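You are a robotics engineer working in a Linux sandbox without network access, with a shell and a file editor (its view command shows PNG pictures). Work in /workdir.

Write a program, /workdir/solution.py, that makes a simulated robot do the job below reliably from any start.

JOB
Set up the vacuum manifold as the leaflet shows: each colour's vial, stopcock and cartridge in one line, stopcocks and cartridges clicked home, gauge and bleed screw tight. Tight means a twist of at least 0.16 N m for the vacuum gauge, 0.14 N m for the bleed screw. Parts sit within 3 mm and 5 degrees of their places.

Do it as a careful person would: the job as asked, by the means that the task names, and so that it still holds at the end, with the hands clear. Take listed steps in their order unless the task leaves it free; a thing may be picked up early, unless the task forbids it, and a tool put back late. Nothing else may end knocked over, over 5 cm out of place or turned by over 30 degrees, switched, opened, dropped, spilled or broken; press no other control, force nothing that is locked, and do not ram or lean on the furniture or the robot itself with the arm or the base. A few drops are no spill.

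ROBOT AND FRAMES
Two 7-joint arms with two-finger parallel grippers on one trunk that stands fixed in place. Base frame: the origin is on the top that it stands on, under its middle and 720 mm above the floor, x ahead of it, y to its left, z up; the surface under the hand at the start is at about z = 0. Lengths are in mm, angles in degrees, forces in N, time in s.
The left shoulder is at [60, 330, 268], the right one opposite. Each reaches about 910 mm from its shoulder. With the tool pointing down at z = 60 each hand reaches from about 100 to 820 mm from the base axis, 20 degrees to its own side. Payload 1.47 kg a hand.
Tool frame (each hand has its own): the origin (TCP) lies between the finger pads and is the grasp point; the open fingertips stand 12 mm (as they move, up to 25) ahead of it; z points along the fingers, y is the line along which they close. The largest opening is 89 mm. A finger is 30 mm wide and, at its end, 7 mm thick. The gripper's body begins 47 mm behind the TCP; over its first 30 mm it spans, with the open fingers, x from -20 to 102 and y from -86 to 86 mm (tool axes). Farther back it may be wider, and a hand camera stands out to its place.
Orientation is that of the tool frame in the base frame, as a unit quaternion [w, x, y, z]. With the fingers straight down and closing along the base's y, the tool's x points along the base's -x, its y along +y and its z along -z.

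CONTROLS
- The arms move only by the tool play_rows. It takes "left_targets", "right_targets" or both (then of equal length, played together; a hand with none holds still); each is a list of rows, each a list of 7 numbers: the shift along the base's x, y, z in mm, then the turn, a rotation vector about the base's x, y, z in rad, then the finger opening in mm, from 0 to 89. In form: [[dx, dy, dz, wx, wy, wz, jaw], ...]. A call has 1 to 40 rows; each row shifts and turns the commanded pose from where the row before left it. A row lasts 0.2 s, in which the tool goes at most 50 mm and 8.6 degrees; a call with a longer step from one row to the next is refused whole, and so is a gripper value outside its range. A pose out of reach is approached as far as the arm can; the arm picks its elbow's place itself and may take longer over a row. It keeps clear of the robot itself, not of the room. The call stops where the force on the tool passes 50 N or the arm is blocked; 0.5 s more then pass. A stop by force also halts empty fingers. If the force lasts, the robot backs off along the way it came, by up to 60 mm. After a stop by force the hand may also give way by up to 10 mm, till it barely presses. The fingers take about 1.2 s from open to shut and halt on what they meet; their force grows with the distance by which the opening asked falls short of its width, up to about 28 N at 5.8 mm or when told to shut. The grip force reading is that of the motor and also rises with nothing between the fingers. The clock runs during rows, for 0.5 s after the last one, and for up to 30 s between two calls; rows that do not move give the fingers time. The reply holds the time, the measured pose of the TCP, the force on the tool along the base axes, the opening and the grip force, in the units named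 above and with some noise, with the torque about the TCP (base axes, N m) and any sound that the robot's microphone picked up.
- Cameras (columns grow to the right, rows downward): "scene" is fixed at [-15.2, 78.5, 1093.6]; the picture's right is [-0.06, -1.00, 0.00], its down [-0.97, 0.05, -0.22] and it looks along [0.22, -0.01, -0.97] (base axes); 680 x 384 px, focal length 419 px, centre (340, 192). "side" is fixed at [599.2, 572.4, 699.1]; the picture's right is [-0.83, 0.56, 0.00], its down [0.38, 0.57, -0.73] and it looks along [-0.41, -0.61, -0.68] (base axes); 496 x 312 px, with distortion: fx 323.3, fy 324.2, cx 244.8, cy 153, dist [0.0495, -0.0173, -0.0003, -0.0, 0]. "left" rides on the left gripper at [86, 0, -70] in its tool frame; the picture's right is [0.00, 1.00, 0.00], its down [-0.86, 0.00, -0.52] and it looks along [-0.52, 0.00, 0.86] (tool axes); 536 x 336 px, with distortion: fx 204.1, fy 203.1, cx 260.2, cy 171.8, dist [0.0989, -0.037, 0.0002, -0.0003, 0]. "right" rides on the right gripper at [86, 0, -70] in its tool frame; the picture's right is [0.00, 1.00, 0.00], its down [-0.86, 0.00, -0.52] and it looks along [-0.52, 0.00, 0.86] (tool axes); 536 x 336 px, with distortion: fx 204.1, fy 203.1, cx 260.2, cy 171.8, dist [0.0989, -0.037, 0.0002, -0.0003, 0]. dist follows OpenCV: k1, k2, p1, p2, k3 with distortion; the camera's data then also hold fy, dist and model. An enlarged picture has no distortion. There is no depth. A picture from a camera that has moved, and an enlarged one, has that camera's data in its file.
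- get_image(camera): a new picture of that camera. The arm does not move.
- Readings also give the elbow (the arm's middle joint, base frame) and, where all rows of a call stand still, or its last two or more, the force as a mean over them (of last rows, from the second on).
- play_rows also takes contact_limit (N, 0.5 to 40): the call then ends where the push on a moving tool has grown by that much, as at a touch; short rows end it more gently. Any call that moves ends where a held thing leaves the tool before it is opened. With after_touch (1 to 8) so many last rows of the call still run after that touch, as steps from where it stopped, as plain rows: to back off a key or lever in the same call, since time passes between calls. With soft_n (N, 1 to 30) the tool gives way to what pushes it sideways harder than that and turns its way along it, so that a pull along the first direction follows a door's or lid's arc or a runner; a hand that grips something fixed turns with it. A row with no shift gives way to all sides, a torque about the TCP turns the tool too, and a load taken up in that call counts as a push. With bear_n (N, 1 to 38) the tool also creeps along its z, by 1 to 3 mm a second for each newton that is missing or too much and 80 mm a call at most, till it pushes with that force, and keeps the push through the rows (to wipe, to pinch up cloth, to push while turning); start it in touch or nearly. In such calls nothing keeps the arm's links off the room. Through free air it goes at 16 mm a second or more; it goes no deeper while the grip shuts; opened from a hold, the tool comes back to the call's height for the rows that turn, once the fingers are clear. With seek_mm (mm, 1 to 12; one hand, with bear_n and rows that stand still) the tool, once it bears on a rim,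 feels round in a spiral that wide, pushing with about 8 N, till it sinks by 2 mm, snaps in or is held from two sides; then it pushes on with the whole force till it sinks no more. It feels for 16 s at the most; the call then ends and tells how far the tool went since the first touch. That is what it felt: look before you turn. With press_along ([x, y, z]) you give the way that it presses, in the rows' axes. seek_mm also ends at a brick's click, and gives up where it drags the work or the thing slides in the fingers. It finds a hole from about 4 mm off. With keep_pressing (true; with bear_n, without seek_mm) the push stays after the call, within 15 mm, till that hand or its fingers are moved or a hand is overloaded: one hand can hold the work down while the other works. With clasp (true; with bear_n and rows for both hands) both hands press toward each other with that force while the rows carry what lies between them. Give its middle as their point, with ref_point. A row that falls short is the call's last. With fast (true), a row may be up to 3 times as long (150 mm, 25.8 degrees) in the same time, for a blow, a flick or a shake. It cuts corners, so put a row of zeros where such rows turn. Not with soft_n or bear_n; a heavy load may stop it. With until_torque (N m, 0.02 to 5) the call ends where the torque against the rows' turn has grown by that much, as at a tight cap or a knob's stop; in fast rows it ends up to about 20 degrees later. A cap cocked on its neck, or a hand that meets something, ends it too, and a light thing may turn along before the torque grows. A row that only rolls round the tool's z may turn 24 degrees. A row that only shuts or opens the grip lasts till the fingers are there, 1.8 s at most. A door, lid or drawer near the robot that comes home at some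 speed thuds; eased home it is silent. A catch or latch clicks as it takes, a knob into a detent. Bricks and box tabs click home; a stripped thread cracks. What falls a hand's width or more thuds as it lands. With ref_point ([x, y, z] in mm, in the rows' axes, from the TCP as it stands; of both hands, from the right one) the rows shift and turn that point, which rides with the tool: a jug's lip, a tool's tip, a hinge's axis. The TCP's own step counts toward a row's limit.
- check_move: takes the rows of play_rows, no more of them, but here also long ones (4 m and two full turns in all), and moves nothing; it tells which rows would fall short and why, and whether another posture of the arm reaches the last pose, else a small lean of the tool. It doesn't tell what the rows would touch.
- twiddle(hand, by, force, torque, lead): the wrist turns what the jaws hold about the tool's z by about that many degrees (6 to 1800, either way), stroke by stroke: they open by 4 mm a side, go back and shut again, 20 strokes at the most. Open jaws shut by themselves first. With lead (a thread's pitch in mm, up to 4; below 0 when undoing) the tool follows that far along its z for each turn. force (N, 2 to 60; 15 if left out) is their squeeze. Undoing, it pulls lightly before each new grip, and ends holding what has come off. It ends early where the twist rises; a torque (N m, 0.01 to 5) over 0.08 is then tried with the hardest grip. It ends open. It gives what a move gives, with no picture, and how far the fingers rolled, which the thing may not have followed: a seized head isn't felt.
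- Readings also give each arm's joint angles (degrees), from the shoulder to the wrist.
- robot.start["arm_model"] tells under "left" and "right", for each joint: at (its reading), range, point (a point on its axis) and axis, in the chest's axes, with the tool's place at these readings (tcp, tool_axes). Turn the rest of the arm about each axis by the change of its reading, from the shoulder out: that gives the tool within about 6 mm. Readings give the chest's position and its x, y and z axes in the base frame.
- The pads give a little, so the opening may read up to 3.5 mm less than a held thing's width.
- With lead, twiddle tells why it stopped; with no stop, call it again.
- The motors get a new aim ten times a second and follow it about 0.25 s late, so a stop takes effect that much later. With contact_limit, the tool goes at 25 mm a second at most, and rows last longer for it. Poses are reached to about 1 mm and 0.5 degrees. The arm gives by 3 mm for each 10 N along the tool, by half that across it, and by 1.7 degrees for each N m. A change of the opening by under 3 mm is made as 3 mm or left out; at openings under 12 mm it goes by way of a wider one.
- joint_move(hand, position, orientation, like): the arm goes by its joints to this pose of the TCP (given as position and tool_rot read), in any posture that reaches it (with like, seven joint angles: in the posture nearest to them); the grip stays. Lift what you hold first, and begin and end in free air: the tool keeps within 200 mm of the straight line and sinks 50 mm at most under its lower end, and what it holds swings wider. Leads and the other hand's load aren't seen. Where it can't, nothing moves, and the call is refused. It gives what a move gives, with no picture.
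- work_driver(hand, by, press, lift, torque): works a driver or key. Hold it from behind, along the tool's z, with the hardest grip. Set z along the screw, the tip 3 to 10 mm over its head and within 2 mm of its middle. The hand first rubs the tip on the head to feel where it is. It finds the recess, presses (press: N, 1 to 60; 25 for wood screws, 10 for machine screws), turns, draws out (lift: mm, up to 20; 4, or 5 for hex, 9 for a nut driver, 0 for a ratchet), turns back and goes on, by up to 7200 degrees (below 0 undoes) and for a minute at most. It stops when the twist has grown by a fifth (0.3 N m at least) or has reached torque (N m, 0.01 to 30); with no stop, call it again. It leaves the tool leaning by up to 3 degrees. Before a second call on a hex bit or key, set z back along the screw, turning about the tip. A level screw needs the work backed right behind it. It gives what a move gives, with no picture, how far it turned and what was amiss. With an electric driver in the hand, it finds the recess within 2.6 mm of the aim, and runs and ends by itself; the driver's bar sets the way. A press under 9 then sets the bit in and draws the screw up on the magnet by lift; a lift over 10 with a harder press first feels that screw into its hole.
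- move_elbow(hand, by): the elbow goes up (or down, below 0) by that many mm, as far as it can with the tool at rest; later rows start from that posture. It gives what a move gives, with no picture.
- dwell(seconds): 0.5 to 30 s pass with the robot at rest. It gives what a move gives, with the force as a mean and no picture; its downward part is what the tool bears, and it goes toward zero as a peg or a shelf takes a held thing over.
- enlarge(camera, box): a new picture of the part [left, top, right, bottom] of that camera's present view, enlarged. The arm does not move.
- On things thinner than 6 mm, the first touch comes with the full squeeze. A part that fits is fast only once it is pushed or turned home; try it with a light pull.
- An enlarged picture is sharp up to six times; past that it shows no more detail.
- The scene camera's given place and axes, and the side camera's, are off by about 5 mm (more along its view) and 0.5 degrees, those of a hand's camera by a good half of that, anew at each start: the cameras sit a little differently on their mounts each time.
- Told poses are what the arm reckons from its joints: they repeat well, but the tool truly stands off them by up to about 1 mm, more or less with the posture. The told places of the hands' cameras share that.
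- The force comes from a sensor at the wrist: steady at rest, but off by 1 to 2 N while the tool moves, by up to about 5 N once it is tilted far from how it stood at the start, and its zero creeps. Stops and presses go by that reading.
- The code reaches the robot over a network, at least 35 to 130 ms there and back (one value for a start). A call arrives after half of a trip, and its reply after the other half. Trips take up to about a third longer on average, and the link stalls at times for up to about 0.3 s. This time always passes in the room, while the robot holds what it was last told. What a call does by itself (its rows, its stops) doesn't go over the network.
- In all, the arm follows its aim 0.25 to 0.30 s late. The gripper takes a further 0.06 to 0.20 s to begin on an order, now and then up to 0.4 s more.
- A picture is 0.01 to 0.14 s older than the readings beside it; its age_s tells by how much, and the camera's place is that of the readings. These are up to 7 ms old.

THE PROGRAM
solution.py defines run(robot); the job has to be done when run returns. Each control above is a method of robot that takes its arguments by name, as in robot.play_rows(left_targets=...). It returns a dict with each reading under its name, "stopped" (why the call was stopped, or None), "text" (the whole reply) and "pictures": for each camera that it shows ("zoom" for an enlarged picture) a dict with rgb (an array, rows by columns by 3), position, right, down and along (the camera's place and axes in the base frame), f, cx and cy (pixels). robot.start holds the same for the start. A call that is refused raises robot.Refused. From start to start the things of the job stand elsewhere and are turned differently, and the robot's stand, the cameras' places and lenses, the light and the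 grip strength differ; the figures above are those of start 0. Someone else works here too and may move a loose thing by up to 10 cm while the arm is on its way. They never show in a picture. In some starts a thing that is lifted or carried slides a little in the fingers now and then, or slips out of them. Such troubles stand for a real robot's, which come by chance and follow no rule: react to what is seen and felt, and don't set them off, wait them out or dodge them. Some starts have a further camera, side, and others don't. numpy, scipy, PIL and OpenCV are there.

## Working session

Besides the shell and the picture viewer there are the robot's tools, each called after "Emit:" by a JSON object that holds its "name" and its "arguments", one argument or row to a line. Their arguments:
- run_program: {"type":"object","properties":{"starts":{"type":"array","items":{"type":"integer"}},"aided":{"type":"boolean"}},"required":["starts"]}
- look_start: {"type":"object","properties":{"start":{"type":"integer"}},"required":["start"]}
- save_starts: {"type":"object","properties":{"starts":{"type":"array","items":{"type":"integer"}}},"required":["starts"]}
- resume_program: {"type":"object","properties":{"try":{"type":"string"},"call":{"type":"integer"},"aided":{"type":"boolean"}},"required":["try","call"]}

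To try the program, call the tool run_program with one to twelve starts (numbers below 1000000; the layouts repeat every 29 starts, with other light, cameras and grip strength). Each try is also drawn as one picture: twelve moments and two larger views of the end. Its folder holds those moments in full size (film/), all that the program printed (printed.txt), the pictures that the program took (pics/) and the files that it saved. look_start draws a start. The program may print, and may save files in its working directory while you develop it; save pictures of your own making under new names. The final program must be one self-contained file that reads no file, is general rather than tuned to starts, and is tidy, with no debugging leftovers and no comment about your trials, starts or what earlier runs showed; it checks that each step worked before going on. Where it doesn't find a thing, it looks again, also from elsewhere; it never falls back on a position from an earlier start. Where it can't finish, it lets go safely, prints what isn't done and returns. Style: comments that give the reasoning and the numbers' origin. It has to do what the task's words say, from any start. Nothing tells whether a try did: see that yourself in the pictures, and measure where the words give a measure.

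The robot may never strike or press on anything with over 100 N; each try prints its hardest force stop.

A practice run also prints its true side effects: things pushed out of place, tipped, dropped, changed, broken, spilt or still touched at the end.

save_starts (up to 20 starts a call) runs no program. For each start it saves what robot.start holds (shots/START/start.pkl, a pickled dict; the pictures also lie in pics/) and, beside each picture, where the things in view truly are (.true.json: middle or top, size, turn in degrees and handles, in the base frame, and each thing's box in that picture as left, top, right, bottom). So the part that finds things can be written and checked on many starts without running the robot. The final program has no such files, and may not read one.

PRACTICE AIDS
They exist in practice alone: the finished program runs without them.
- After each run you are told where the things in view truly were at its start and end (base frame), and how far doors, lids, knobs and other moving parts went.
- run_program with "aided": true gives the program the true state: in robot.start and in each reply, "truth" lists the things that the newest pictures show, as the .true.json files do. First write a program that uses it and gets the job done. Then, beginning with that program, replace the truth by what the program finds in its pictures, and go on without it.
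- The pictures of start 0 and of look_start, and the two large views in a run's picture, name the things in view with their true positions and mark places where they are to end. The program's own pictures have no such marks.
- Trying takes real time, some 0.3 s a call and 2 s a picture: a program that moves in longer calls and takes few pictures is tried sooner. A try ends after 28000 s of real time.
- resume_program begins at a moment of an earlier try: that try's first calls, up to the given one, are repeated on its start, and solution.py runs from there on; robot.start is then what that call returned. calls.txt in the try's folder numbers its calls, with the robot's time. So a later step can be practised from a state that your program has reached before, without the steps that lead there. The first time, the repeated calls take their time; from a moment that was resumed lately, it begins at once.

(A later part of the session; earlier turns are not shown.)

```bash
cd /workdir && cat dev/src/02_shapes.py dev/src/03_vision.py
```

```text
# ---------------------------------------------------------------------------------------------
# Shapes
# ---------------------------------------------------------------------------------------------

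COLOURS = ("red", "yellow", "green", "blue")
LOOKS = COLOURS + ("white", "dark", "any")      # how a solid stands out from what is behind it

# Which stretch of a rim shows as an edge: where it bounds the solid's outline, where it faces
# the camera (a painted band's end), or wherever it is in sight (a face unlike its sides).
OUTLINE, NEAR, WHOLE = range(3)


class Solid:
    """A box, or a cylinder along z, in its thing's frame."""

    def __init__(self, x, y, z, look=None, rims=(OUTLINE, OUTLINE), round_=False, clear=False):
        low, high = np.array([x, y, z], float).T
        self.middle, self.half = (low + high) / 2, (high - low) / 2
        self.look, self.rims, self.round, self.clear = look, rims, round_, clear

    def moved(self, step):
        twin = copy.copy(self)
        twin.middle = self.middle + step
        return twin

    def distance(self, points):
        """Signed distance from the surface, below 0 inside."""
        q = np.abs(points - self.middle)
        if self.round:
            q = np.stack([np.hypot(q[..., 0], q[..., 1]), q[..., 2]], -1) - self.half[1:]
        else:
            q = q - self.half
        return norm(np.maximum(q, 0)) + np.minimum(q.max(-1), 0)

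    def crossing(self, points, rays):
        """Where each line enters and leaves; 0.3 mm is shaved off so that own edges miss."""
        p, half = points - self.middle, np.maximum(self.half - 0.3, 1e-3)
        rays = np.where(np.abs(rays) < 1e-6, 1e-6, rays)
        ends = (-half - p) / rays, (half - p) / rays
        enter, leave = np.minimum(*ends).max(-1), np.maximum(*ends).min(-1)
        if self.round:
            a = (rays[:, :2] ** 2).sum(1)
            b = (p[:, :2] * rays[:, :2]).sum(1) / a
            chord = np.sqrt(np.maximum(b * b - ((p[:, :2] ** 2).sum(1) - half[0] ** 2) / a, 0))
            enter, leave = np.maximum(enter, -b - chord), np.minimum(leave, -b + chord)
        return enter, leave

    def surface(self, spacing):
        counts = np.ceil(2 * self.half / spacing).astype(int) + 1
        grid = np.array(list(itertools.product(*[np.linspace(-1, 1, n) for n in counts])))
        grid = grid[np.abs(grid).max(1) > 0.999]
        if self.round:
            grid[:, :2] = unit(grid[:, :2]) * np.abs(grid[:, :2]).max(1, keepdims=True)
        return self.middle + grid * self.half

    def edges(self):
        """Edge samples: point, tangent, the two faces' normals, the outward way, the rule."""
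        def spread(half):
            count = int(np.clip(half / 2, 1, 10))
            return (np.arange(count) + 0.5) / count * 2 * half - half

        def around(count):
            return [turn(Z, 360 * k / count)[:, 0] for k in range(count)]

        if self.round:
            radius, half = self.half[1:]
            walls = [(r * radius, r) for r in around(int(np.clip(2 * radius, 6, 30)))]
            posts = [(r * radius, turn(Z, -7.5) @ r, turn(Z, 7.5) @ r) for r in around(24)]
        else:
            half, sides = self.half[2], [X, Y, -X, -Y]
            walls = [(n * self.half + t * s, n) for n, t in zip(sides, sides[1:] + sides)
                     for s in spread(abs(t @ self.half))]
            posts = [((a + b) * self.half, a, b) for a, b in zip(sides, sides[1:] + sides)]
        for end, rule in zip((-Z, Z), self.rims):
            for point, normal in walls if rule is not None else ():
                out = {OUTLINE: normal + end, NEAR: end, WHOLE: normal}[rule]
                yield self.middle + point + end * half, np.cross(Z, normal), normal, end, out, rule
        for point, a, b in posts if half > 1.5 else ():
            for s in spread(half):
                yield self.middle + point + s * Z, Z, a, b, a + b, OUTLINE


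def cylinder(radius, z, look=None, rims=(OUTLINE, OUTLINE), at=(0, 0), clear=False):
    x, y = ((c - radius, c + radius) for c in at)
    return Solid(x, y, z, look, rims, True, clear)


class Shape:
    """Solids that move as one."""

    def __init__(self, *solids):
        self.solids = solids
        corners = np.array([s.middle + k * s.half for s in solids for k in (-1, 1)])
        self.middle = (corners.min(0) + corners.max(0)) / 2
        self.radius = norm(corners.max(0) - self.middle)
        rows = [(*e, LOOKS.index(s.look)) for s in solids if s.look for e in s.edges()]
        self.edges = [np.array(column) for column in zip(*rows)]

    def distance(self, points):
        return np.min([s.distance(points) for s in self.solids], 0)

    def surface(self, spacing):
        return np.concatenate([s.surface(spacing) for s in self.solids])

    def hides(self, points, rays, looks):
        """No edge shows behind a solid, nor in front of one of its own colour."""
        hidden = np.zeros(len(points), bool)
        for solid in self.solids:
            if not solid.clear:
                enter, leave = solid.crossing(points, rays)
                alike = solid.look in COLOURS and looks == LOOKS.index(solid.look)
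                hidden |= (enter < leave) & ((leave > 0) | alike)
        return hidden


class Thing:
    def __init__(self, name, shape, pose=None):
        self.name, self.shape, self.pose = name, shape, pose

    @property
    def middle(self):
        return place(self.pose, self.shape.middle)

    def distance(self, points):
        return self.shape.distance(place(inverse(self.pose), points))


# All sizes below were measured in pictures. The tank and the lid share one frame: x runs from the
# gauge's end to the bleed screw's, y toward the handle, and the places lie in one line 6 mm off
# the middle, 42 mm apart.
LINE = {name: np.array([42.0 * k - 105, -6, 0])
        for k, name in enumerate(("gauge",) + COLOURS + ("bleed",))}
RING_HEIGHT = 41
LID_HEIGHT = 86         # the tank is 92 high and the lid's skirt sinks 6 into it
PORT_HEIGHT = 25        # over the lid's underside

TANK = Shape(
    *[Solid((-122, 122), y, (0, 92), clear=True) for y in ((-38, -35), (35, 38))],
    *[Solid(x, (-38, 38), (0, 92), clear=True) for x in ((-122, -119), (119, 122))],
    Solid((-92, 92), (-29, 17), (0, RING_HEIGHT)),
    *[cylinder(16, (RING_HEIGHT,) * 2, c, (None, WHOLE), LINE[c][:2]) for c in COLOURS])
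LID = Shape(
    Solid((-118, 118), (-34, 34), (0, 6)),
    Solid((-125, 125), (-41, 41), (6, 14), "white", (None, OUTLINE)),
    Solid((-19, 19), (26, 36), (14, 38)),
    cylinder(8.8, (16, PORT_HEIGHT), "yellow", at=LINE["gauge"][:2]),
    cylinder(7.4, (16, PORT_HEIGHT), "dark", at=LINE["bleed"][:2]),
    *[cylinder(7.2, (15, PORT_HEIGHT - 1), c, at=LINE[c][:2]) for c in COLOURS])
FITTINGS_HOLDER = Shape(
    Solid((-95, 95), (-85, 85), (0, 16), "dark"),
    *[cylinder(r, (16, 16), "dark", (None, WHOLE), (x, y)) for x, y, r in
      [(-40, -62, 5.4), (40, -62, 3.8)] + [(x, y, 2.6) for x in (-69, -23, 23, 69) for y in (0, 55)]])
VIAL_HOLDER = Shape(Solid((-95, 95), (-20, 20), (0, 25), "dark"))
LEVER = Shape(cylinder(6.5, (7, 28)), Solid((9.5, 11.7), (-1.8, 1.8), (8.6, 24.2), "white"))      # a stopcock's
# A leaflet's frame lies in its face, with x along the foot and y up the slope.
LEAFLET = Shape(Solid((-210, 210), (0, 298), (0, 0), "white", (None, WHOLE)),
                Solid((-215, 215), (0, 303), (-130, 0), clear=True))
LEAFLET_SLOPE = 63


class Part(Thing):
    """A part that is set in. Its frame starts at its lower tip, with z up its axis.

    length: from tip to top.
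    spot:   how far up the axis the patch lies by which it is noticed in a picture.
    rests:  the ways it can rest: its axes, and the tip's height (below 0 where it is in a hole).
    grips:  the stretches of the axis that are fit to be held, each with its width.
    head:   how far the fingers reach over its top when they set it in.
    seat:   the tip's height over the bench when it is home.
    mouth:  how far above that the tip meets its hole.
    spins:  the turns about its axis, in the tank's frame, that the leaflet allows.
    """

    def __init__(self, kind, colour=None):
        self.kind, self.colour = kind, colour
        self.line = LINE.get(colour or kind, np.zeros(3))
        self.stem = np.zeros(3)         # a point on the line along which it is held
        self.spins = range(0, 360, 15)
        self.leads = []                 # where else it may be, if it isn't at its pose
        upright, upside_down = np.eye(3), turn(X, 180)
        if kind == "vial":
            shape = Shape(cylinder(7.8, (0, 20), clear=True),
                          cylinder(7.9, (20, 43), "any", (None, None), clear=True),
                          cylinder(8.3, (43.2, 69.2), colour, (NEAR, NEAR)),
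                          cylinder(7.9, (72, 74), "any", (None, WHOLE), clear=True))
            self.length, self.spot, self.head = 74, 59, 17
            self.rests = [(upright, 5), (turn(X, 90), 8)]
            self.grips = [(5, 74, 16)]
            self.seat, self.mouth = 8, 33
        elif kind == "stopcock":
            shape = Shape(cylinder(2, (0.4, 7), colour, (OUTLINE, None)),
                          cylinder(6.5, (7, 28), colour),
                          Solid((6.5, 9), (-2.5, 2.5), (11, 17)),
                          LEVER.solids[1])
            self.length, self.spot, self.head = 28, 16.5, 10
            # It rolls until the lever meets the bench, 20 degrees below the level.
            self.rests = [(turn(X, 90) @ turn(Z, roll), 6.5) for roll in (-20, 200)] + [(upright, -7)]
            self.grips = [(7, 28, 18)]
            self.seat, self.mouth = 104, 7
            self.spins = [-90]          # the lever, along x, faces away from the lid's handle
        elif kind == "cartridge":
            shape = Shape(cylinder(1.8, (0.4, 7), "white", (OUTLINE, None)),
                          cylinder(5, (7, 12)),
                          cylinder(7.75, (12, 35), "white", (None, None)),
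                          cylinder(8.1, (35.2, 66.5), colour, (NEAR, NEAR)),
                          cylinder(7.75, (67, 70.5)),
                          cylinder(10.5, (70.5, 73), "white"))
            self.length, self.spot, self.head = 73, 51, 15
            self.rests = [(turn(X, 87.3), 7.2), (upside_down, 73), (upright, -8)]
            self.grips = [(13, 70, 16), (70.5, 73, 21)]
            self.seat, self.mouth = 125, 7
        elif kind == "gauge":
            shape = Shape(cylinder(4.5, (0, 9), "yellow", (OUTLINE, None)),
                          cylinder(8.7, (8.4, 17), "yellow", (OUTLINE, None)),
                          cylinder(19.9, (17.5, 36), "dark"),
                          cylinder(18.3, (36, 36.4), "white", (None, WHOLE)))
            self.length, self.spot, self.head = 37, 32, 13
            self.rests = [(upright, 0), (turn(X, 90), 20), (upside_down, 37), (upright, -8)]
            self.grips = [(9, 16, 18), (19, 36, 40)]
            self.seat, self.mouth = 103.5, 7.5
        elif kind == "bleed":
            shape = Shape(cylinder(2.6, (0.5, 8.3), "any", (OUTLINE, None)),
                          cylinder(7.6, (7.9, 16.5), "any", (WHOLE, None)),
                          cylinder(11.8, (16.1, 30), "any", (WHOLE, WHOLE)))
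            self.length, self.spot, self.head = 30, 26, 11
            self.rests = [(upright, 0), (turn(X, 90), 12), (turn(X, 62), 2.3), (upside_down, 30), (upright, -8)]
            self.grips = [(8.5, 15.5, 16), (16.5, 30, 24)]
            self.seat, self.mouth = 103.5, 7.5
        else:       # the lid, which is held by its handle
            shape, self.stem = LID, 31 * Y
            self.length, self.spot, self.head = 38, 21, 17
            self.rests = [(upright, 0)]
            self.grips = [(15, 38, 10)]
            self.seat, self.mouth = LID_HEIGHT, 6
            self.spins = [0]
        self.skin = shape.surface(5 if kind == "lid" else 2)
        titles = {"gauge": "vacuum gauge", "bleed": "bleed screw", "lid": "manifold lid"}
        super().__init__(titles.get(kind, f"{colour} {kind}"), shape)

# ---------------------------------------------------------------------------------------------
# Pictures, and fitting shapes to them
# ---------------------------------------------------------------------------------------------

def feature(rgb, look):
    """How much each pixel has this look, scaled so that a sure edge steps by about 1 or more."""
    r, g, b = rgb[..., 0], rgb[..., 1], rgb[..., 2]
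    if look == "white":
        return np.log(np.minimum(np.minimum(r, g), b) + 12) / 0.12
    if look == "dark":
        return np.log(g + 12) / -0.12
    if look == "any":
        # Bare steel may match the bench in brightness, yet differ from it in tint.
        return (np.log(g + 12) + 1j * np.log((b + 12) / (r + 12))) / 0.05
    excess = {"red": lambda: (r - np.maximum(g, b) - 0.6 * np.abs(g - b)) / (r + 15) / 0.45,
              "yellow": lambda: (np.minimum(r, g) - b) / (np.maximum(r, g) + 15) / 0.5,
              "green": lambda: (g - np.maximum(r, b)) / (g + 15) / 0.35,
              "blue": lambda: (b - np.maximum(r, g)) / (b + 15) / 0.45}[look]()
    return 3 * np.clip(excess, 0, 1)


class View:
    """An enlarged picture, which has no distortion, or several from one spot joined into one."""

    def __init__(self, pictures, camera):
        first = pictures[0]
        self.camera, self.f = camera, first["f"]
        self.hands = camera.arm.bodies() + camera.arm.other.bodies()     # as they stood just then
        self.told = frame(first["position"], Rotation.from_matrix(
            np.array([first["right"], first["down"], first["along"]]).T).as_matrix())
        # Each picture's corners, in pixels of the first one and from the optical axis.
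        spans = [(np.array([(0, 0), p["rgb"].shape[1::-1]]) - (p["cx"], p["cy"])) * self.f / p["f"]
                 for p in pictures]
        self.centre = -np.min(spans, (0, 1))
        self.size = tuple(np.round(np.max(spans, (0, 1)) + self.centre).astype(int))
        self.rgb = np.full((*self.size[::-1], 3), np.median(first["rgb"], (0, 1)), np.float32)
        for picture, span in zip(pictures, spans):
            scale = self.f / picture["f"]
            warp = np.c_[np.eye(2) * scale, span[0] + self.centre + (scale - 1) / 2]
            cv2.warpAffine(picture["rgb"].astype(np.float32), warp, self.size, self.rgb,
                           borderMode=cv2.BORDER_TRANSPARENT)
        self.rgb = cv2.GaussianBlur(self.rgb, (0, 0), 0.7) * camera.balance(self.rgb)

    @property
    def pose(self):
        return self.told @ self.camera.correction

    @property
    def eye(self):
        return self.pose[:3, 3]

    def pixel(self, points):
        p = place(inverse(self.pose), points)
        return self.f * p[..., :2] / np.maximum(p[..., 2:], 1) + self.centre - 0.5

    def shows(self, points):
        uv = self.pixel(points)
        return ((uv > 2) & (uv < np.array(self.size) - 3)).all(-1)

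    def ray(self, pixel):
        return self.pose[:3, :3] @ unit([*(np.asarray(pixel) + 0.5 - self.centre), self.f])

    def at_height(self, ray, height):
        return self.eye + ray * (height - self.eye[2]) / min(ray[2], -1e-3)

    def sample(self, uv):
        uv = uv.astype(np.float32)      # OpenCV takes under 32768 rows at a time
        return np.concatenate([cv2.remap(self.rgb, uv[k:k + 30000], None, cv2.INTER_LINEAR,
                                         borderMode=cv2.BORDER_REPLICATE)
                               for k in range(0, len(uv), 30000)])

    def patches(self, colour):
        """Rays to the patches of a colour that have the size of a part, a port or a ring."""
        mask = (feature(self.rgb, colour) > 1.4).astype(np.uint8)
        _, _, stats, centres = cv2.connectedComponentsWithStats(mask)
        rays = []
        for area, centre in zip(stats[1:, 4], centres[1:]):
            ray = self.ray(centre)
            depth = (self.at_height(ray, 20) - self.eye) @ self.pose[:3, 2]
            if ray[2] < -0.3 and 50 < area * (depth / self.f) ** 2 < 2500:
                rays.append(ray)
        return rays

    def coloured(self, points):
        """The share of these points at which the picture has one of the four colours."""
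        rgb = self.sample(self.pixel(points)[None])
        return np.mean(np.max([feature(rgb, c) for c in COLOURS], 0) > 1.2)

    def outlines(self, solid, look, area, cell, yaws=(0,), count=6, sides=None):
        """Level poses at which the solid's upper rim matches edges best, by a matched filter."""
        height = solid.middle[2] + solid.half[2]
        x, y = (np.arange(low, high, cell) for low, high in area)
        ground = np.stack([*np.meshgrid(x, y, indexing="ij"), np.full((len(x), len(y)), height)], -1)
        level = feature(cv2.GaussianBlur(self.sample(self.pixel(ground)), (0, 0), 0.8), look)
        # Slopes as complex numbers; squared, they lose their sign, for rims of no known contrast.
        power = 2 if look == "any" else 1
        slopes = [2 * (np.gradient(c, axis=0) + 1j * np.gradient(c, axis=1))
                  for c in (level.real, level.imag)]
        field = sum(s ** power for s in slopes)
        field = field / (np.abs(field) + 0.5) * self.shows(ground)
        flat = Solid(*[(-h, h) for h in solid.half], rims=(None, WHOLE), round_=solid.round)
        rim = [(e[0], e[2]) for e in flat.edges() if e[5] == WHOLE and (sides is None or sides(e[2]))]
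        reach = int(norm(solid.half[:2]) / cell) + 2
        best, heading = np.zeros((2, len(x), len(y)))
        for yaw in yaws:
            kernel = np.zeros((2 * reach + 1,) * 2, complex)
            for point, normal in rim:
                i, j = np.round((turn(Z, yaw) @ point)[:2] / cell).astype(int) + reach
                kernel[i, j] += complex(*(turn(Z, yaw) @ -normal)[:2]) ** power / len(rim)
            match = sum(cv2.filter2D(np.float32(part(field)), -1, np.float32(part(kernel)),
                                     borderType=cv2.BORDER_CONSTANT) for part in (np.real, np.imag))
            heading[match > best] = yaw
            best = np.maximum(best, match)
        poses = []
        for _ in range(count):
            i, j = np.unravel_index(best.argmax(), best.shape)
            if best[i, j] < 0.2:
                break
            poses.append(frame([x[i], y[j], 0], turn(Z, heading[i, j])))
            best[max(i - reach // 2, 0):i + reach // 2, max(j - reach // 2, 0):j + reach // 2] = 0
        return poses


def find_edges(view, shape, poses, reach, screens=()):
    """Look for the shape's edges within reach of where each pose puts them.

    Gives, for each edge sample in sight: the pose's number, the point, the way across the edge,
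    how far that way the picture's edge lies (mm), how sure it is (0 to 1), and the search's step.
    Last come the pose numbers of the samples that the screens hide or the picture misses.
    """
    points, tangents, face_a, face_b, outward, rules, looks = shape.edges
    axes, origins = poses[:, :3, :3], poses[:, :3, 3]
    eyes = np.einsum("hji,hj->hi", axes, view.eye - origins)
    a, b = (eyes @ n.T > (points * n).sum(1) for n in (face_a, face_b))
    h, i = np.nonzero(np.choose(rules, [a ^ b, a, a | b]))
    rays = unit(eyes[h] - points[i])
    world = np.einsum("nij,nj->ni", axes[h], points[i]) + origins[h]
    colours = np.where(rules[i] == NEAR, -1, looks[i])      # a band's end shows against any background
    bare, seen = ~shape.hides(points[i], rays, colours), view.shows(world)
    for screen in (*screens, *view.hands):
        aside = norm(np.cross(screen.middle - origins[0], unit(view.eye - origins[0])))
        if screen.shape is not shape and aside < screen.shape.radius + 2 * shape.radius:
            local = inverse(screen.pose)
            seen &= ~screen.shape.hides(place(local, world), unit(view.eye - world) @ local[:3, :3].T, colours)
    missed, seen = h[bare & ~seen], bare & seen
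    h, i, rays, world = h[seen], i[seen], rays[seen], world[seen]
    if not len(h):
        return h, world, world, *np.zeros((3, 0)), missed
    across = unit(np.cross(tangents[i], rays))
    across *= np.sign((across * outward[i]).sum(1))[:, None]
    across = np.einsum("nij,nj->ni", axes[h], across)
    uv = view.pixel(world)
    per_mm = view.pixel(world + across) - uv
    step = np.maximum(reach / 4, 1.1 / np.maximum(norm(per_mm), 0.1))
    rgb = view.sample(uv[:, None] + np.arange(-5, 6)[:, None] * (per_mm * step[:, None])[:, None])
    drop = np.zeros((len(h), 9))
    for k in np.unique(looks[i]):
        level = feature(rgb[looks[i] == k], LOOKS[k])
        change = level[:, :-2] - level[:, 2:]
        if LOOKS[k] == "any":       # a step either way, over and above a shadow's even slope
            change = np.abs(change - np.median(change.real, 1, keepdims=True))
        drop[looks[i] == k] = np.maximum(change, 0)
    # Take the nearest clear peak, so that a strong edge close by doesn't draw a faint one away.
    offsets = np.arange(-4, 5)
    padded = np.pad(drop, ((0, 0), (1, 1)))
    peaks = (drop >= padded[:, :-2]) & (drop >= padded[:, 2:])
    pick = (peaks * np.tanh(drop / 1.5) * (1 - 0.03 * offsets ** 2)).argmax(1)
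    left, peak, right = (padded[np.arange(len(h)), pick + k] for k in range(3))
    fine = 0.5 * (right - left) / np.maximum(2 * peak - left - right, 1e-6)
    return h, world, across, (offsets[pick] + fine) * step, np.minimum(peak, 1), step, missed


FREE = (30, 30, 30, 40, 40, 40)             # how far a fit may stray: mm along, degrees round x, y, z
LEVEL = (30, 30, 0.05, 0.05, 0.05, 40)      # for what rests on the table


def fit(views, shape, poses, stray=FREE, axes=np.eye(3), screens=(), reaches=(5, 5, 3, 2, 1.2)):
    """Move all these poses till the shape's edges lie on the pictures'; gives (score, pose).

    The score is the share of the edges that are met. stray is meant along and round axes.
    """
    poses = np.array(poses, float).reshape(-1, 4, 4)
    both = np.kron(np.eye(2), axes)
    prior = both @ np.diag(np.r_[stray[:3], np.radians(stray[3:])] ** -2.0) @ both.T
    strayed = np.zeros((len(poses), 6))
    for stage, reach in enumerate((*reaches, 1.2)):
        count = len(poses)
        middles = poses[:, :3, :3] @ shape.middle + poses[:, :3, 3]
        h, points, across, offset, sure, step, missed = map(
            np.concatenate, zip(*[find_edges(v, shape, poses, reach, screens) for v in views]))
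        met = sure ** 2 / (1 + (offset / np.maximum(step, 0.65)) ** 4)
        # A pose that leaves few edges in sight is marked down, or it would win too easily.
        score = np.bincount(h, met, count) / (
            np.bincount(h, minlength=count) + 0.25 * np.bincount(missed, minlength=count) + 3 * len(views))
        if stage == len(reaches):
            return score.max(), poses[score.argmax()]
        # Neighbouring samples err alike, so each counts as good to a few steps only.
        weight = sure ** 2 / (1 + (offset / (2 * step)) ** 2) ** 2 / (2 * step) ** 2
        slope = np.c_[across, np.cross(points - middles[h], across)]
        sums = np.zeros((count, 6, 7))
        np.add.at(sums, h, (weight[:, None] * slope)[:, :, None] * np.c_[slope, offset][:, None])
        move = np.linalg.solve(sums[:, :, :6] + prior, sums[:, :, 6:] - prior @ strayed[..., None])[..., 0]
        strayed += move
        poses[:, :3, :3] = Rotation.from_rotvec(move[:, 3:]).as_matrix() @ poses[:, :3, :3]
        poses[:, :3, 3] = middles + move[:, :3] - poses[:, :3, :3] @ shape.middle
        if stage >= 1:      # carry only the better half on
            keep = np.argsort(-score)[:max(4, count // 2)]
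            poses, strayed = poses[keep], strayed[keep]
```

```bash
cd /workdir && sed -n 1,300p dev/src/05_scout.py
```

```text
# ---------------------------------------------------------------------------------------------
# Finding things
# ---------------------------------------------------------------------------------------------

BENCH = ((-60, 700), (-760, 820))       # the part of the bench that the arms can reach, x and y
SURE = 0.5                              # a fit to the wrong patch seldom meets half its edges
IN_RING = 0.37                          # an empty ring meets under a third of a vial's


def turned_copies(pose, axis, angles, about=(0, 0, 0)):
    """The pose turned by each angle round an axis in the base frame, through a point of its own."""
    pivot = place(pose, about)
    return [frame(pivot) @ frame(axes=turn(axis, a)) @ frame(-pivot) @ pose for a in angles]


class Scout:
    """Keeps the room's things up to date from the hand cameras."""

    def __init__(self, room, arms):
        self.room, self.arms = room, arms
        self.tank = Thing("tank", TANK)
        self.holders = [Thing("fittings holder", FITTINGS_HOLDER), Thing("vial holder", VIAL_HOLDER)]
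        self.leaflets = [Thing("leaflet", LEAFLET) for _ in range(2)]
        self.wall = Thing("wall", Shape(Solid((0, 300), (-1500, 1500), (0, 1500))))
        self.lid = Part("lid")
        self.parts = ([Part(kind, c) for kind in ("vial", "stopcock", "cartridge") for c in COLOURS]
                      + [Part("gauge"), Part("bleed")])
        self.home = set()       # the parts that have been set in
        room.things += [self.wall, self.tank, self.lid, *self.holders, *self.leaflets, *self.parts]

    def loose(self):
        return [p for p in self.parts if p not in self.home and all(p is not a.load for a in self.arms)]

    def seat(self, part, spin):
        """The part's pose when it is home."""
        return self.tank.pose @ frame(part.line + part.seat * Z, turn(Z, spin))

    def screens(self):
        """What is known well enough to count on its hiding what lies behind it."""
        return [t for t in dict.fromkeys((self.tank, self.lid, *self.holders, *self.home)) if t.pose is not None]

    # -- in pictures

    def find_line(self, thing, views):
        """The tank or the lid, from any two of its coloured places at the right distance."""
        floors = [0] if thing is self.tank else [LID_HEIGHT] if thing in self.home else [0, LID_HEIGHT + 3]
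        found = []
        for view, floor in itertools.product(views, floors):
            heights = dict.fromkeys(COLOURS, RING_HEIGHT if thing is self.tank else floor + PORT_HEIGHT - 4)
            for part in self.home if thing is self.tank or floor else ():       # these stand on its places
                if part.colour:
                    heights[part.colour] = max(heights[part.colour], part.seat + part.spot)
            spots = [(LINE[c], view.at_height(ray, heights[c]) * (1, 1, 0)) for c in COLOURS for ray in view.patches(c)]
            poses = []
            for (a, p), (b, q) in itertools.combinations(spots, 2):
                if a[0] < b[0] and abs(norm(q - p) / (b[0] - a[0]) - 1) < 0.15:
                    axes = axes_along(Z, q - p)
                    poses.append(frame(((p + q) - axes @ (a + b)) / 2 + floor * Z, axes))
            found += [fit([view], thing.shape, pose, LEVEL, screens=self.home) for pose in poses[:40]]
        score, pose = max(found, key=lambda f: f[0], default=(0, None))
        note('find_line', thing.name, score, pose)  # DEV
        return pose if score > 0.4 else None

    def find_furniture(self, views):
        """The leaflets by their bright lower edges, the fittings holder by its outline."""
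        holder, feet, plates = self.holders[0], [], []
        foot = Solid((-1, 1), (-210, 210), (0, 0))
        for view in views:
            for pose in view.outlines(foot, "white", ((380, 800), (-1150, 750)), 4, range(-12, 13, 2), 6,
                                      lambda normal: normal[0] < 0):
                face = pose @ frame(axes=turn(Z, -90) @ turn(X, LEAFLET_SLOPE))
                along = [shifted(face, face[:3, 0] * k) for k in range(-120, 121, 15)]
                feet.append(fit([view], LEAFLET, along, LEVEL, reaches=(10, 8, 5, 3))[1])
            for pose in view.outlines(holder.shape.solids[0], "dark", BENCH, 4, range(0, 180, 5), 4):
                plates += turned_copies(pose, Z, (0, 90, 180, 270))
        feet = [fit(views, LEAFLET, pose, LEVEL, reaches=(8, 5, 3)) for pose in feet]
        for leaflet in self.leaflets:
            score, pose = max(feet, key=lambda f: f[0], default=(0, None))
            if score > 0.08:
                leaflet.pose = pose
                feet = [f for f in feet if abs(f[1][1, 3] - pose[1, 3]) > 400]
            note('leaflet', score, pose)  # DEV
        # The leaflets are tents, 193 mm deep, that stand against the wall.
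        self.wall.pose = frame(X * (min([t.pose[0, 3] for t in self.leaflets if t.pose is not None] + [510]) + 180))
        if plates:
            score, pose = fit(views, holder.shape, plates, LEVEL, reaches=(8, 8, 5, 3, 2))
            holder.pose = pose if score > 0.25 else holder.pose
            note('holder', score, pose)  # DEV

    def floors(self, view, ray):
        """The heights that a part seen along this ray may rest on; none if the ray ends out of
        reach, on a leaflet, on the wall or on the robot."""
        way = np.linspace(view.eye, view.at_height(ray, 12), 100)
        if min(norm((way[-1] - arm.shoulder)[:2]) for arm in self.arms) > 760:
            return []
        for thing in self.leaflets + self.room.things[:5]:
            if thing.pose is not None and thing.distance(way).min() < -4:
                return []
        tops = [(self.holders[0], 16), (self.holders[1], 25), (self.tank, RING_HEIGHT), (self.lid, 14)]
        heights = [(t, t.pose[2, 3] + top) for t, top in tops if t.pose is not None]
        return [0] + [h for t, h in heights if t.distance(view.at_height(ray, h - 2)) < 0]

    def resting(self, part, spot_at, floors):
        """For each way to rest, the poses to try; spot_at gives the spot's place for its height."""
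        for (axes, height), floor in itertools.product(part.rests, floors):
            if floor + height >= 0:
                spot = floor + height + axes[2, 2] * part.spot
                if abs(axes[2, 2]) < 0.9 or part.kind == "stopcock":
                    yield [frame(spot_at(spot) - part.spot * a[:, 2], a)
                           for a in (turn(Z, yaw) @ axes for yaw in range(0, 360, 30))]
                else:       # seen from above, a patch's middle tells its height only roughly
                    yield [frame([*spot_at(spot + k)[:2], floor + height], axes) for k in (-9, -3, 3, 9)]

    def rays(self, part, view):
        """Rays to whatever might be this part."""
        if part.colour:
            return view.patches(part.colour)
        corners = [view.at_height(view.ray(c), 0)[:2] for c in itertools.product(*zip((0, 0), view.size))]
        area = np.clip(np.array([np.min(corners, 0), np.max(corners, 0)]).T, *np.array(BENCH).T[..., None])
        if np.diff(area).min() < 50:
            return []
        top = part.shape.solids[-1]
        rounds = view.outlines(top, "any", area, 1.25, count=int(np.prod(np.diff(area)) / 5e4) + 4)
        rays = [unit(place(pose, top.middle) - view.eye) for pose in rounds]
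        if part.kind == "gauge":    # on its side it shows its brass stem, 20 mm from the drum's middle
            rays += [unit(view.at_height(ray, 20) + turn(Z, yaw) @ X * 20 - view.eye)
                     for ray in view.patches("yellow") for yaw in range(0, 360, 30)
                     if feature(view.sample(view.pixel(view.at_height(ray, 20) + turn(Z, yaw) @ X * 17)[None, None]),
                                "dark") > feature(np.median(view.rgb[::8, ::8], (0, 1)), "dark") + 3]
        return rays

    @staticmethod
    def tint(part, pose, views):
        """What speaks against the bleed screw being here: any edge may pass for one of bare steel,
        but no colour."""
        return (part.kind == "bleed") * np.mean([view.coloured(place(pose, part.skin[::9])) for view in views])

    def sightings(self, part, views):
        """Where the part may rest, best first: a merit, the pose, and the line of sight to it."""
        found = []
        for k, view in enumerate(views):
            for ray in self.rays(part, view):
                for poses in self.resting(part, lambda height: view.at_height(ray, height), self.floors(view, ray)):
                    score, pose = fit([view], part.shape, poses, LEVEL, reaches=(6, 5, 3, 1.5))
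                    found.append((score - self.tint(part, pose, [view]), pose, k))
        rated = []
        for score, pose, k in found:
            # Only the right way to rest puts the part in the same place in another view too.
            spot = place(pose, part.spot * Z)
            support = max([s for s, other, j in found if j != k and norm(place(other, part.spot * Z) - spot) < 7] + [0])
            rated.append((score + 0.5 * support, pose,
                          spot + np.arange(-60, 200, 3.0)[:, None] * unit(views[k].eye - spot)))
        best = []
        for sighting in sorted(rated, key=lambda r: -r[0]):
            if len(best) < 8 and all(norm(place(sighting[1] - b[1], part.shape.middle)) > 20 for b in best):
                best.append(sighting)
        return best

    def find_leads(self, parts, views):
        """Give each part the likeliest resting poses that the views suggest, best first.

        A patch in a picture is one thing only, so parts that look alike are sought together, and
        the part with the clearest lead claims its patch first.
        """
        rivals = {p: self.sightings(p, views) for p in self.loose() if p.colour in [q.colour for q in parts]}
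        taken = self.accounted_for(*rivals)
        while rivals:
            ranked = {part: sorted([(merit - 0.5 * any(self.explains(t, part, way) for t in taken), pose)
                                    for merit, pose, way in seen] + [(0, None)] * 2, key=lambda r: -r[0])
                      for part, seen in rivals.items()}
            part = max(ranked, key=lambda p: 2 * ranked[p][0][0] - ranked[p][1][0])
            part.leads = [pose for merit, pose in ranked[part][:3] if merit > 0.3]
            taken += [Thing(part.name, part.shape, pose) for pose in part.leads[:1]]
            note('leads', part.name, [(round(float(m), 2), place(p, part.shape.middle).round().tolist()) for m, p in ranked[part][:3] if p is not None])  # DEV
            del rivals[part]

    def accounted_for(self, *sought):
        """The things whose places are known, and which might be taken for those that are sought."""
        things = (self.tank, self.lid, *self.parts, *(arm.base for arm in self.arms))
        return [t for t in things if t.pose is not None and t not in sought]

    @staticmethod
    def explains(thing, part, way):
        """Whether this line of sight meets the thing where it might be mistaken for the part."""
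        if norm(way - thing.middle).min() > thing.shape.radius + 5:
            return False
        local = place(inverse(thing.pose), way)
        return any(s.distance(local).min() < 3 for s in thing.shape.solids
                   if not part.colour or s.look == part.colour)

    def spots(self, part, views):
        """Where the part's spot may be: where both views' rays meet, or where either sees it rest."""
        if not part.colour:
            return [place(s[1], part.spot * Z) for view in views for s in self.sightings(part, [view])[:2]]
        (a, b), found = views, []
        for u, v in itertools.product(a.patches(part.colour), b.patches(part.colour)):
            (s, t), *_ = np.linalg.lstsq(np.c_[u, -v], b.eye - a.eye, rcond=None)
            spot = (a.eye + s * u + b.eye + t * v) / 2
            if norm(a.eye + s * u - spot) < 4 and -5 < spot[2] < 200:
                found.append(spot)
        return found

    def fit_at(self, part, spot, views):
        """The score and the pose of the part with its spot about here, however it lies."""
        slants = [turn(Z, yaw) @ turn(X, slope) for slope in range(0, 181, 30)
                  for yaw in range(0, 360, 30 if slope % 180 else 360)]
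        rolls = range(0, 360, 60 if part.kind == "stopcock" else 360)
        poses = [frame(spot - axes[:, 2] * part.spot, axes @ turn(Z, roll)) for axes in slants for roll in rolls]
        screens = self.screens()
        score, pose = fit(views, part.shape, poses, screens=screens)
        if place(pose, part.skin)[:, 2].min() < -4:     # nothing lies in the bench
            score = 0
        else:
            spot = place(pose, part.spot * Z)
        # A plain rest, where it agrees, is the more exact: the bench's height is known.
        floors = self.floors(views[0], unit(spot - views[0].eye)) or [0]
        poses = sum(self.resting(part, lambda height: np.r_[spot[:2], height], floors), [])
        if not part.colour:     # with no patch to go by, the spot is known only roughly
            poses = [shifted(p, (x, y, 0)) for p in poses for x in (0, -7, 7) for y in (0, -7, 7)]
        rest_score, rest = fit(views, part.shape, poses, LEVEL, screens=screens)
        note('  fit_at', part.name, score, pose, rest_score, rest)  # DEV
        agrees = angle(rest[:3, 2], pose[:3, 2]) < 12 and norm(place(rest, part.spot * Z) - spot) < 3.5
        if not agrees and self.room.distance(place(pose, part.skin), (part,)).min() > 4:
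            score -= 0.15       # nothing is known to prop it up like that
        if agrees or rest_score > score - 0.06:
            return max(score, rest_score), rest
        if part.kind == "stopcock":
            # A lever that is out of sight would suit any picture, but it can't be in the bench.
            rolled = [p for p in turned_copies(pose, pose[:3, 2], range(0, 360, 15))
                      if place(p, (11, 0, 16))[2] > 1]
            pose = fit(views, part.shape, rolled or [pose], screens=screens, reaches=(2, 2, 1.2))[1]
        return score, pose

    def fit_in_ring(self, vial, views):
        """The score and the pose of a vial in its ring, about which it can lean by 10 degrees."""
        seat = self.seat(vial, 0)
        poses = [seat] + [turned_copies(seat, turn(Z, yaw) @ X, [7], vial.shape.middle)[0] for yaw in range(0, 360, 60)]
        score, pose = fit(views, vial.shape, poses, (0.7, 0.7, 0.5, 8, 8, 1), screens=self.screens(), reaches=(3, 3, 2, 1.2))
        note('in_ring', vial.name, score, pose, error(vial, pose))  # DEV
        return score, pose

    def locate(self, part, views):
        """The part's pose from two views; None unless it suits them better than any look-alike."""
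        rivals = [p for p in self.loose() if p is not part and p.colour == part.colour]
        known = self.accounted_for(part, *rivals)
        found = []
        for spot in self.spots(part, views):
            score, pose = self.fit_at(part, spot, views)
            ways = [spot + np.arange(-15, 15, 3.0)[:, None] * unit(v.eye - spot) for v in views]
            twice = any(all(self.explains(t, part, way) for way in ways) for t in known)
            found.append((score - 0.2 * twice - self.tint(part, pose, views), score, pose, spot))
        found.sort(key=lambda f: -f[0])
        sure = SURE + 0.05 * (part.kind == "bleed")
        for merit, score, pose, spot in found:
            others = [self.fit_at(rival, spot, views)[0] for rival in rivals] if merit > sure else []
            note('locate', part.name, merit, pose, 'rivals', np.array(others), error(part, pose))  # DEV
            if merit > sure and score > max(others, default=0):
                return pose
        # A near miss is worth a better look.
        part.leads = [pose for merit, _, pose, _ in found[:1] if 0.4 < merit <= sure] + part.leads
        if part.kind == "vial":     # its band and its ring make one patch, which misleads the search above
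            score, pose = self.fit_in_ring(part, views)
            if score > IN_RING:
                return pose
        return None

    def track(self, thing, views, stray=LEVEL, least=SURE, screens=None):
        """Correct a pose that is nearly known; says whether the thing is still there."""
        poses = [shifted(thing.pose, step) for step in (0 * X, 5 * X, -5 * X, 5 * Y, -5 * Y)]
        score, pose = fit(views, thing.shape, poses, stray, screens=self.screens() if screens is None else screens)
        note('track', thing.name, score, pose, 'moved', norm(place(pose, thing.shape.middle) - thing.middle), error(thing, pose))  # DEV
        if score > least:
            thing.pose = pose
        return score > least

    def calibrate(self, views):
        """Find how each hand camera truly sits, from the tank's rings seen from all round.

        The unknowns are each camera's shift and turn, the tank's place, and for each view a
        small shift of its own for the arm's error. Their spreads are those stated for the robot.
        """
        cameras, tank = [arm.camera for arm in self.arms], self.tank
        spreads = np.r_[np.tile(np.r_[3, 3, 4, np.radians([0.35] * 3)], 2), 30, 30, 1, [0.5] * 3 * len(views)]
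        total = np.zeros(len(spreads))
        for reach in (12, 10, 8, 5, 3, 2, 1.2, 1.2):
            normal, pull = np.diag(spreads ** -2.0), -total / spreads ** 2
            for k, view in enumerate(views):
                own = slice(15 + 3 * k, 18 + 3 * k)
                _, points, across, offset, sure, step, _ = find_edges(
                    view, TANK, shifted(tank.pose, total[own])[None], reach)
                slope, c, axes = np.zeros((len(points), len(spreads))), 6 * cameras.index(view.camera), view.pose[:3, :3]
                slope[:, c:c + 6] = -np.c_[across @ axes, np.cross(points - view.eye, across) @ axes]
                slope[:, 12:15] = np.c_[across[:, :2], np.cross(points - tank.middle, across)[:, 2]]
                slope[:, own] = across
                weight = sure ** 2 / (1 + (offset / (2 * step)) ** 2) ** 2 / (2 * step) ** 2
                normal += slope.T @ (weight[:, None] * slope)
                pull += slope.T @ (weight * offset)
            move = np.linalg.solve(normal, pull)
            total += move
```

```bash
cd /workdir && sed -n 300,580p dev/src/05_scout.py
```

```text
            total += move
            for camera, m in zip(cameras, move[:12].reshape(2, 6)):
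                camera.correction = camera.correction @ frame(m[:3], Rotation.from_rotvec(m[3:]).as_matrix())
            tank.pose = frame(tank.pose[:3, 3] + (*move[12:14], 0), turn(Z, np.degrees(move[14])) @ tank.pose[:3, :3])
        note('calib', total[:3], np.degrees(total[3:6]), total[6:9], np.degrees(total[9:12]), tank.pose, total[15:])  # DEV

    # -- with the arms

    def go_and_see(self, arm, point, wish=lambda tool, sight: 0, through=(), reach=260, slant=25):
        """Bring the arm's camera to where it sees the point well; says whether it could.

        wish adds a cost for a tool pose and for the line from the point to the camera, which is
        best slant degrees off the upright. The point stays within 32 degrees of the tool's z, where
        the fingers never hide it.
        """
        options, now = [], arm.pose
        for yaw, lean, inward, aside in itertools.product(range(0, 360, 30), (0, 22, -18, -36), (6, 32), (-25, 0, 25)):
            axes = pointing_down(yaw, lean)
            sight = -axes @ unit([-np.tan(np.radians(inward)), np.tan(np.radians(aside)), 1])
            tool = frame(point + reach * sight - axes @ CAMERA_PLACE, axes)
            cost = wish(tool, sight) + abs(lean) / 50 + abs(angle(sight, Z) - slant) / 40
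            if cost < np.inf and angle(sight, Z) < slant + 23:
                effort = norm(tool[:3, 3] - now[:3, 3]) / 500 + angle(axes[:, 0], now[:3, 0]) / 150
                options.append((cost + effort, cost, tool, sight))
        usable, outline = [], arm.outline()
        for _, cost, tool, sight in sorted(options, key=lambda o: o[0]):
            way = point + np.arange(20, reach, 10.0)[:, None] * sight
            sight_gap, points = self.room.distance(way, through).min(), place(tool, outline)
            if sight_gap > 2 and points[:, 2].min() > 110 and self.room.distance(points, (arm.load,)).min() > 18:
                q = arm.posture(tool)
                if q is not None:
                    cost += max(22 - sight_gap, 0) / 6 + arm.strain(q) + 0.4 * np.abs(q - arm.joints).max()
                    usable.append((cost, q, way))
            if len(usable) == 24:
                break
        for _, q, way in sorted(usable, key=lambda u: u[0])[:4]:
            try:
                if arm.other.clearance_from(way) < 70 and not arm.other.load:
                    arm.other.park()
                arm.travel(q)
                return True
            except NoWay:
                continue
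        return False

    def overview(self, arm, y, yaw):
        """A wide view from over the leaflet's height; the camera looks across the bench's middle."""
        toward_camera = pointing_down(yaw)[:, 0]
        for draw in (0, 0.3, 0.6):      # nearer to the easy spot in front of the arm, if need be
            spot = (1 - draw) * (np.array([350, y, 435]) + 80 * toward_camera) + draw * (arm.shoulder + (340, 0, 160))
            q = arm.posture(frame(spot, pointing_down(yaw)))
            if q is not None:
                try:
                    if arm.other.clearance_from(spot[None]) < 250 and not arm.other.load:
                        arm.other.park()
                    arm.travel(q)
                    break
                except NoWay:
                    continue
        return arm.camera.panorama()

    def overviews(self, round_, arms=None):
        """Two wide views by each free hand. Each round takes them from other places."""
        middle = 0 if self.tank.pose is None else self.tank.pose[1, 3] - 55
        spread, yaws = ((240, (180, 0)), (400, (150, 30)), (120, (230, 310)))[round_ % 3]
        return [self.overview(arm, middle + arm.side * spread, yaw)
                for yaw in yaws for arm in arms or self.arms if not arm.load]

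    def survey(self):
        """Find everything and calibrate the cameras; says whether the tank was found."""
        views = []
        for round_ in range(3):
            views += self.overviews(round_)
            self.tank.pose = self.find_line(self.tank, views)
            if self.tank.pose is not None:
                break
        else:
            return False
        self.find_furniture(views)
        self.lid.pose = self.find_line(self.lid, views)
        close, rings = [], place(self.tank.pose, (0, -6, RING_HEIGHT))
        for arm in self.arms:
            # A camera's offset turns with the hand, so it shows between views of unlike heading.
            headings = [X, -X]
            for _ in range(4):
                def new_heading(tool, sight):
                    steep = abs(sight @ self.tank.pose[:3, 1]) < 0.35      # over the long walls
                    return 2 * (not steep) - min(angle(tool[:3, 0], h) for h in headings) / 15
                if self.go_and_see(arm, rings, new_heading, (self.tank,), 230):
                    close.append(arm.camera.look(rings, 190))
                    headings.append(arm.pose[:3, 0])
        self.calibrate(views + close)
        self.find_furniture(views)
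        self.lid.pose = self.find_line(self.lid, views)
        self.take_stock(views)
        return True

    def take_stock(self, views):
        """Put each loose part where the wide views suggest, and the vials' holder under them."""
        self.find_leads(self.loose(), views)
        for part in self.loose():
            part.pose = part.leads[0] if part.leads else None
        feet = [p.pose[:3, 3] for p in self.loose() if p.kind == "vial" and p.pose is not None and p.pose[2, 2] > 0.9]
        if len(feet) > 1:
            holder, axes = self.holders[1], axes_along(Z, np.linalg.svd(feet - np.mean(feet, 0))[2][0])
            poses = [frame(np.mean(feet, 0) * (1, 1, 0) + k * axes[:, 0], axes) for k in (0, -23, 23)]
            holder.pose = max((fit([v], holder.shape, poses, LEVEL) for v in views), key=lambda f: f[0])[1]
            note('vial holder', holder.pose, poses[0])  # DEV

    def close_views(self, arm, point, through, span, earlier):
        """Two views of a point, at least 28 degrees apart so that they tell its height, and
        if possible unlike the earlier ones."""
        views = []

        def apart(tool, sight):
            if any(angle(sight, v.eye - point) < 28 for v in views):
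                return np.inf
            return 2 * any(angle(sight, v.eye - point) < 20 for v in earlier)

        for _ in range(2):
            for eye in (arm, arm.other):
                if not eye.load and self.go_and_see(eye, point, apart, through):
                    views.append(eye.camera.look(point, span))
                    break
        return views

    def examine(self, part, arm):
        """Find the part exactly: where it was last, then round there, then on the whole bench."""
        visits = []     # each place gets up to three, from different sides
        for round_ in range(4):
            guesses, start = ([part.pose] if part.pose is not None else []) + part.leads, len(visits)
            while guesses and len(visits) < start + 4:
                part.pose, part.leads = guesses.pop(0), []
                point = part.middle
                earlier = [views for place_, views in visits if norm(point - place_) < 25]
                if len(earlier) > 1 + (round_ > 1):
                    continue
                views = self.close_views(arm, point, (part,), 260 if part is self.lid else 150, sum(earlier, []))
                visits.append((point, views))
                if len(views) < 2:
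                    continue
                pose = self.find_line(part, views) if part is self.lid else self.locate(part, views)
                if pose is not None:
                    part.pose, part.leads = pose, []
                    self.check_neighbours(part, views)
                    return
                # It may have been moved by a hand's width or have rolled, so look wider from here.
                guesses = part.leads + self.guesses(part, [views[-1].camera.panorama()]) + guesses
            part.pose = None
            if round_ < 3:
                part.leads = self.guesses(part, self.overviews(round_))
        raise Setback(f"the {part.name} can't be found")

    def guesses(self, part, views):
        if part is self.lid:
            return [pose for pose in [self.find_line(part, views)] if pose is not None]
        self.find_leads([part], views)
        return part.leads[:2]

    def check_neighbours(self, part, views):
        """The fingers pass within millimetres of what lies next to the part, so refit that too."""
        for thing in self.loose() + self.holders:
            if thing is part or thing.pose is None or thing.distance(part.middle) > part.shape.radius + 45:
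                continue
            if thing in self.holders:
                self.track(thing, views, (3, 3, 0.05, 0.05, 0.05, 1), 0.25)
            elif all(v.shows(thing.middle) for v in views):
                pose = self.locate(thing, views)
                thing.pose = thing.pose if pose is None else pose


    # -- the manifold, and what a hand holds

    @property
    def top(self):
        return self.lid if self.lid in self.home else self.tank

    def sight_manifold(self, view):
        """The pose of the tank, or of the lid once that is on, if it is about where it was; or None."""
        # What has been clicked onto the lid hides its ports, but shows its place just as well.
        fitted = [p for p in self.home if p.kind in ("stopcock", "cartridge")]
        solids = [s.moved(p.line + (p.seat - LID_HEIGHT) * Z) for p in fitted for s in p.shape.solids if s.round]
        whole = Thing(self.top.name, Shape(*self.top.shape.solids, *solids), self.top.pose)
        screens = [t for t in self.screens() if t is not self.top and t not in fitted]
        return whole.pose if self.track(whole, [view], least=0.35, screens=screens) else None

    def follow(self, arm, point):
        """Correct the manifold's pose from where the arm is; it is loose, and may have been moved."""
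        top, before, start = self.top, self.top.pose, arm.pose
        seen = self.sight_manifold(arm.camera.look(point, 170))
        if seen is not None:
            top.pose = seen
        else:
            for round_ in range(3):
                top.pose = self.find_line(top, self.overviews(round_, [arm.other]))
                if top.pose is not None:
                    break
            arm.other.park()
            if top.pose is None:
                top.pose = before
                raise Setback(f"the {top.name} can't be found")
            if norm(place(top.pose @ inverse(before), point) - point) < 3:
                top.pose = before       # which was seen from nearer
        self.tank.pose = levelled(top.pose, 0)
        for part in self.home:
            part.pose = self.seat(part, part.spins[0])
        if norm(place(top.pose @ inverse(before), point) - point) > 8 or norm(arm.pose - start).max() > 3:
            raise Moved("the manifold has moved")

    def fit_grip(self, arm, views):
        """Correct the held part's pose in the hand; gives how far its ends were off, or None.

        Between flat pads it can only slide along them and swivel about the line of closing. One
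        view tells little along its own line of sight, so that way it is then left as it is.
        """
        part, tool = arm.load, arm.pose
        pose = tool @ arm.grip
        axes = axes_along(views[0].eye - place(pose, part.shape.middle), tool[:3, 1])
        single = len(views) == 1 and part is not self.lid
        stray = np.array((1, 6, 0.2, 10, 1, 1) if single else (1.5, 6, 6, 10, 3, 3))
        poses = [shifted(p, k * axes[:, 1]) for k in (0, -5, 5)
                 for p in turned_copies(pose, tool[:3, 1], (0, -12, 12, -25, 25), part.stem + part.length * Z)]
        screens = self.screens()
        # A lever that has merely turned would otherwise count against the pose as it was.
        stayed = self.fit_lever(arm, pose, views) if part.kind == "stopcock" else pose
        score, found = fit(views, part.shape, [pose, stayed], stray * (1, 1, 1, 0.3, 1, 1), axes, screens, (3, 2, 1.2))
        other_score, other = fit(views, part.shape, poses, stray, axes, screens)
        if other_score > score + 0.08:
            score, found = other_score, other
        if len(views) > 1:      # the two arms' errors differ, so the hand that is to act has the last word
            found = fit(views[:1], part.shape, found, (2, 2, 0.2, 1, 1, 1), axes, screens, (3, 2, 1.2))[1]
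        if part.kind == "stopcock":
            found = self.fit_lever(arm, found, views)
        if len(part.spins) > 1:     # a round part shows no turn about its axis
            found = frame(found[:3, 3], axes_along(found[:3, 2], pose[:3, 0]))
        ends = np.array([(0, 0, 0), (0, 0, part.length)])
        note('fit_grip', part.name, len(views), score, 'tip,top moved', place(inverse(tool) @ found, ends) - place(arm.grip, ends), 'grip', inverse(tool) @ found, error(part, found))  # DEV
        if score < 0.33:
            return None
        arm.grip = inverse(tool) @ found
        return norm(place(found, ends) - place(pose, ends)).max()

    def fit_lever(self, arm, pose, views):
        """A held stopcock's pose put right in its turn about the axis, which only the lever shows."""
        poses = np.array(turned_copies(pose, pose[:3, 2], sorted(range(-48, 49, 4), key=abs)))
        # The body's sheen has edges like the lever's. But held by its top, the stopcock shows the
        # hand's own camera the lever's upper half as the brightest thing between the fingers.
        if arm.grip[2, 2] < -0.8 and views[0].camera is arm.camera:
            face = np.array([place(p, [(11.7, 0, z) for z in range(17, 24)]) for p in poses])
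            brightness = feature(views[0].sample(views[0].pixel(face)), "white").mean(1)
            poses = poses[brightness > brightness.max() - 2]
        # A degree is only 0.2 mm at the lever. Coarse steps take in a blurred edge whole, and so
        # find its middle better than fine ones.
        for shape, play, reaches in ((LEVER, 0.05, (3, 2)), (arm.load.shape, 1, (3, 3, 3))):
            poses = fit(views, shape, poses, (play,) * 5 + (5,), pose[:3, :3], self.screens(), reaches)[1]
        return poses

    def look_at_load(self, eye, arm):
        return eye.camera.look(place(arm.pose @ arm.grip, arm.load.shape.middle), 2 * arm.load.shape.radius + 45)

    def check_grip(self, arm):
        """See how the part sits in the hand. If it has slid, the other camera gives the depth."""
        own, before = self.look_at_load(arm, arm), arm.grip
        moved = self.fit_grip(arm, [own])
        if moved is None or (moved > 2 and arm.load is not self.lid):
            point = place(arm.pose @ arm.grip, 6 * Z)

            def from_behind(tool, sight):
                """Square to the own camera's sight, and between the fingers."""
                hidden = hand_shape(arm.gap)[0].distance(
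                    place(inverse(arm.pose), point + np.arange(5, 200, 5)[:, None] * sight)).min() < 2
                return np.inf if hidden else 3 * (abs(sight @ unit(own.eye - point)) + abs(sight @ arm.pose[:3, 1]))

            if self.go_and_see(arm.other, point, from_behind, reach=290, slant=50):
                views = [self.look_at_load(eye, arm) for eye in (arm, arm.other)]
                arm.grip = before       # the single view may have misled
                moved = self.fit_grip(arm, views)
                arm.other.park()
        if moved is None:
            raise Setback(f"the {arm.load.name} isn't seen in the hand")
```

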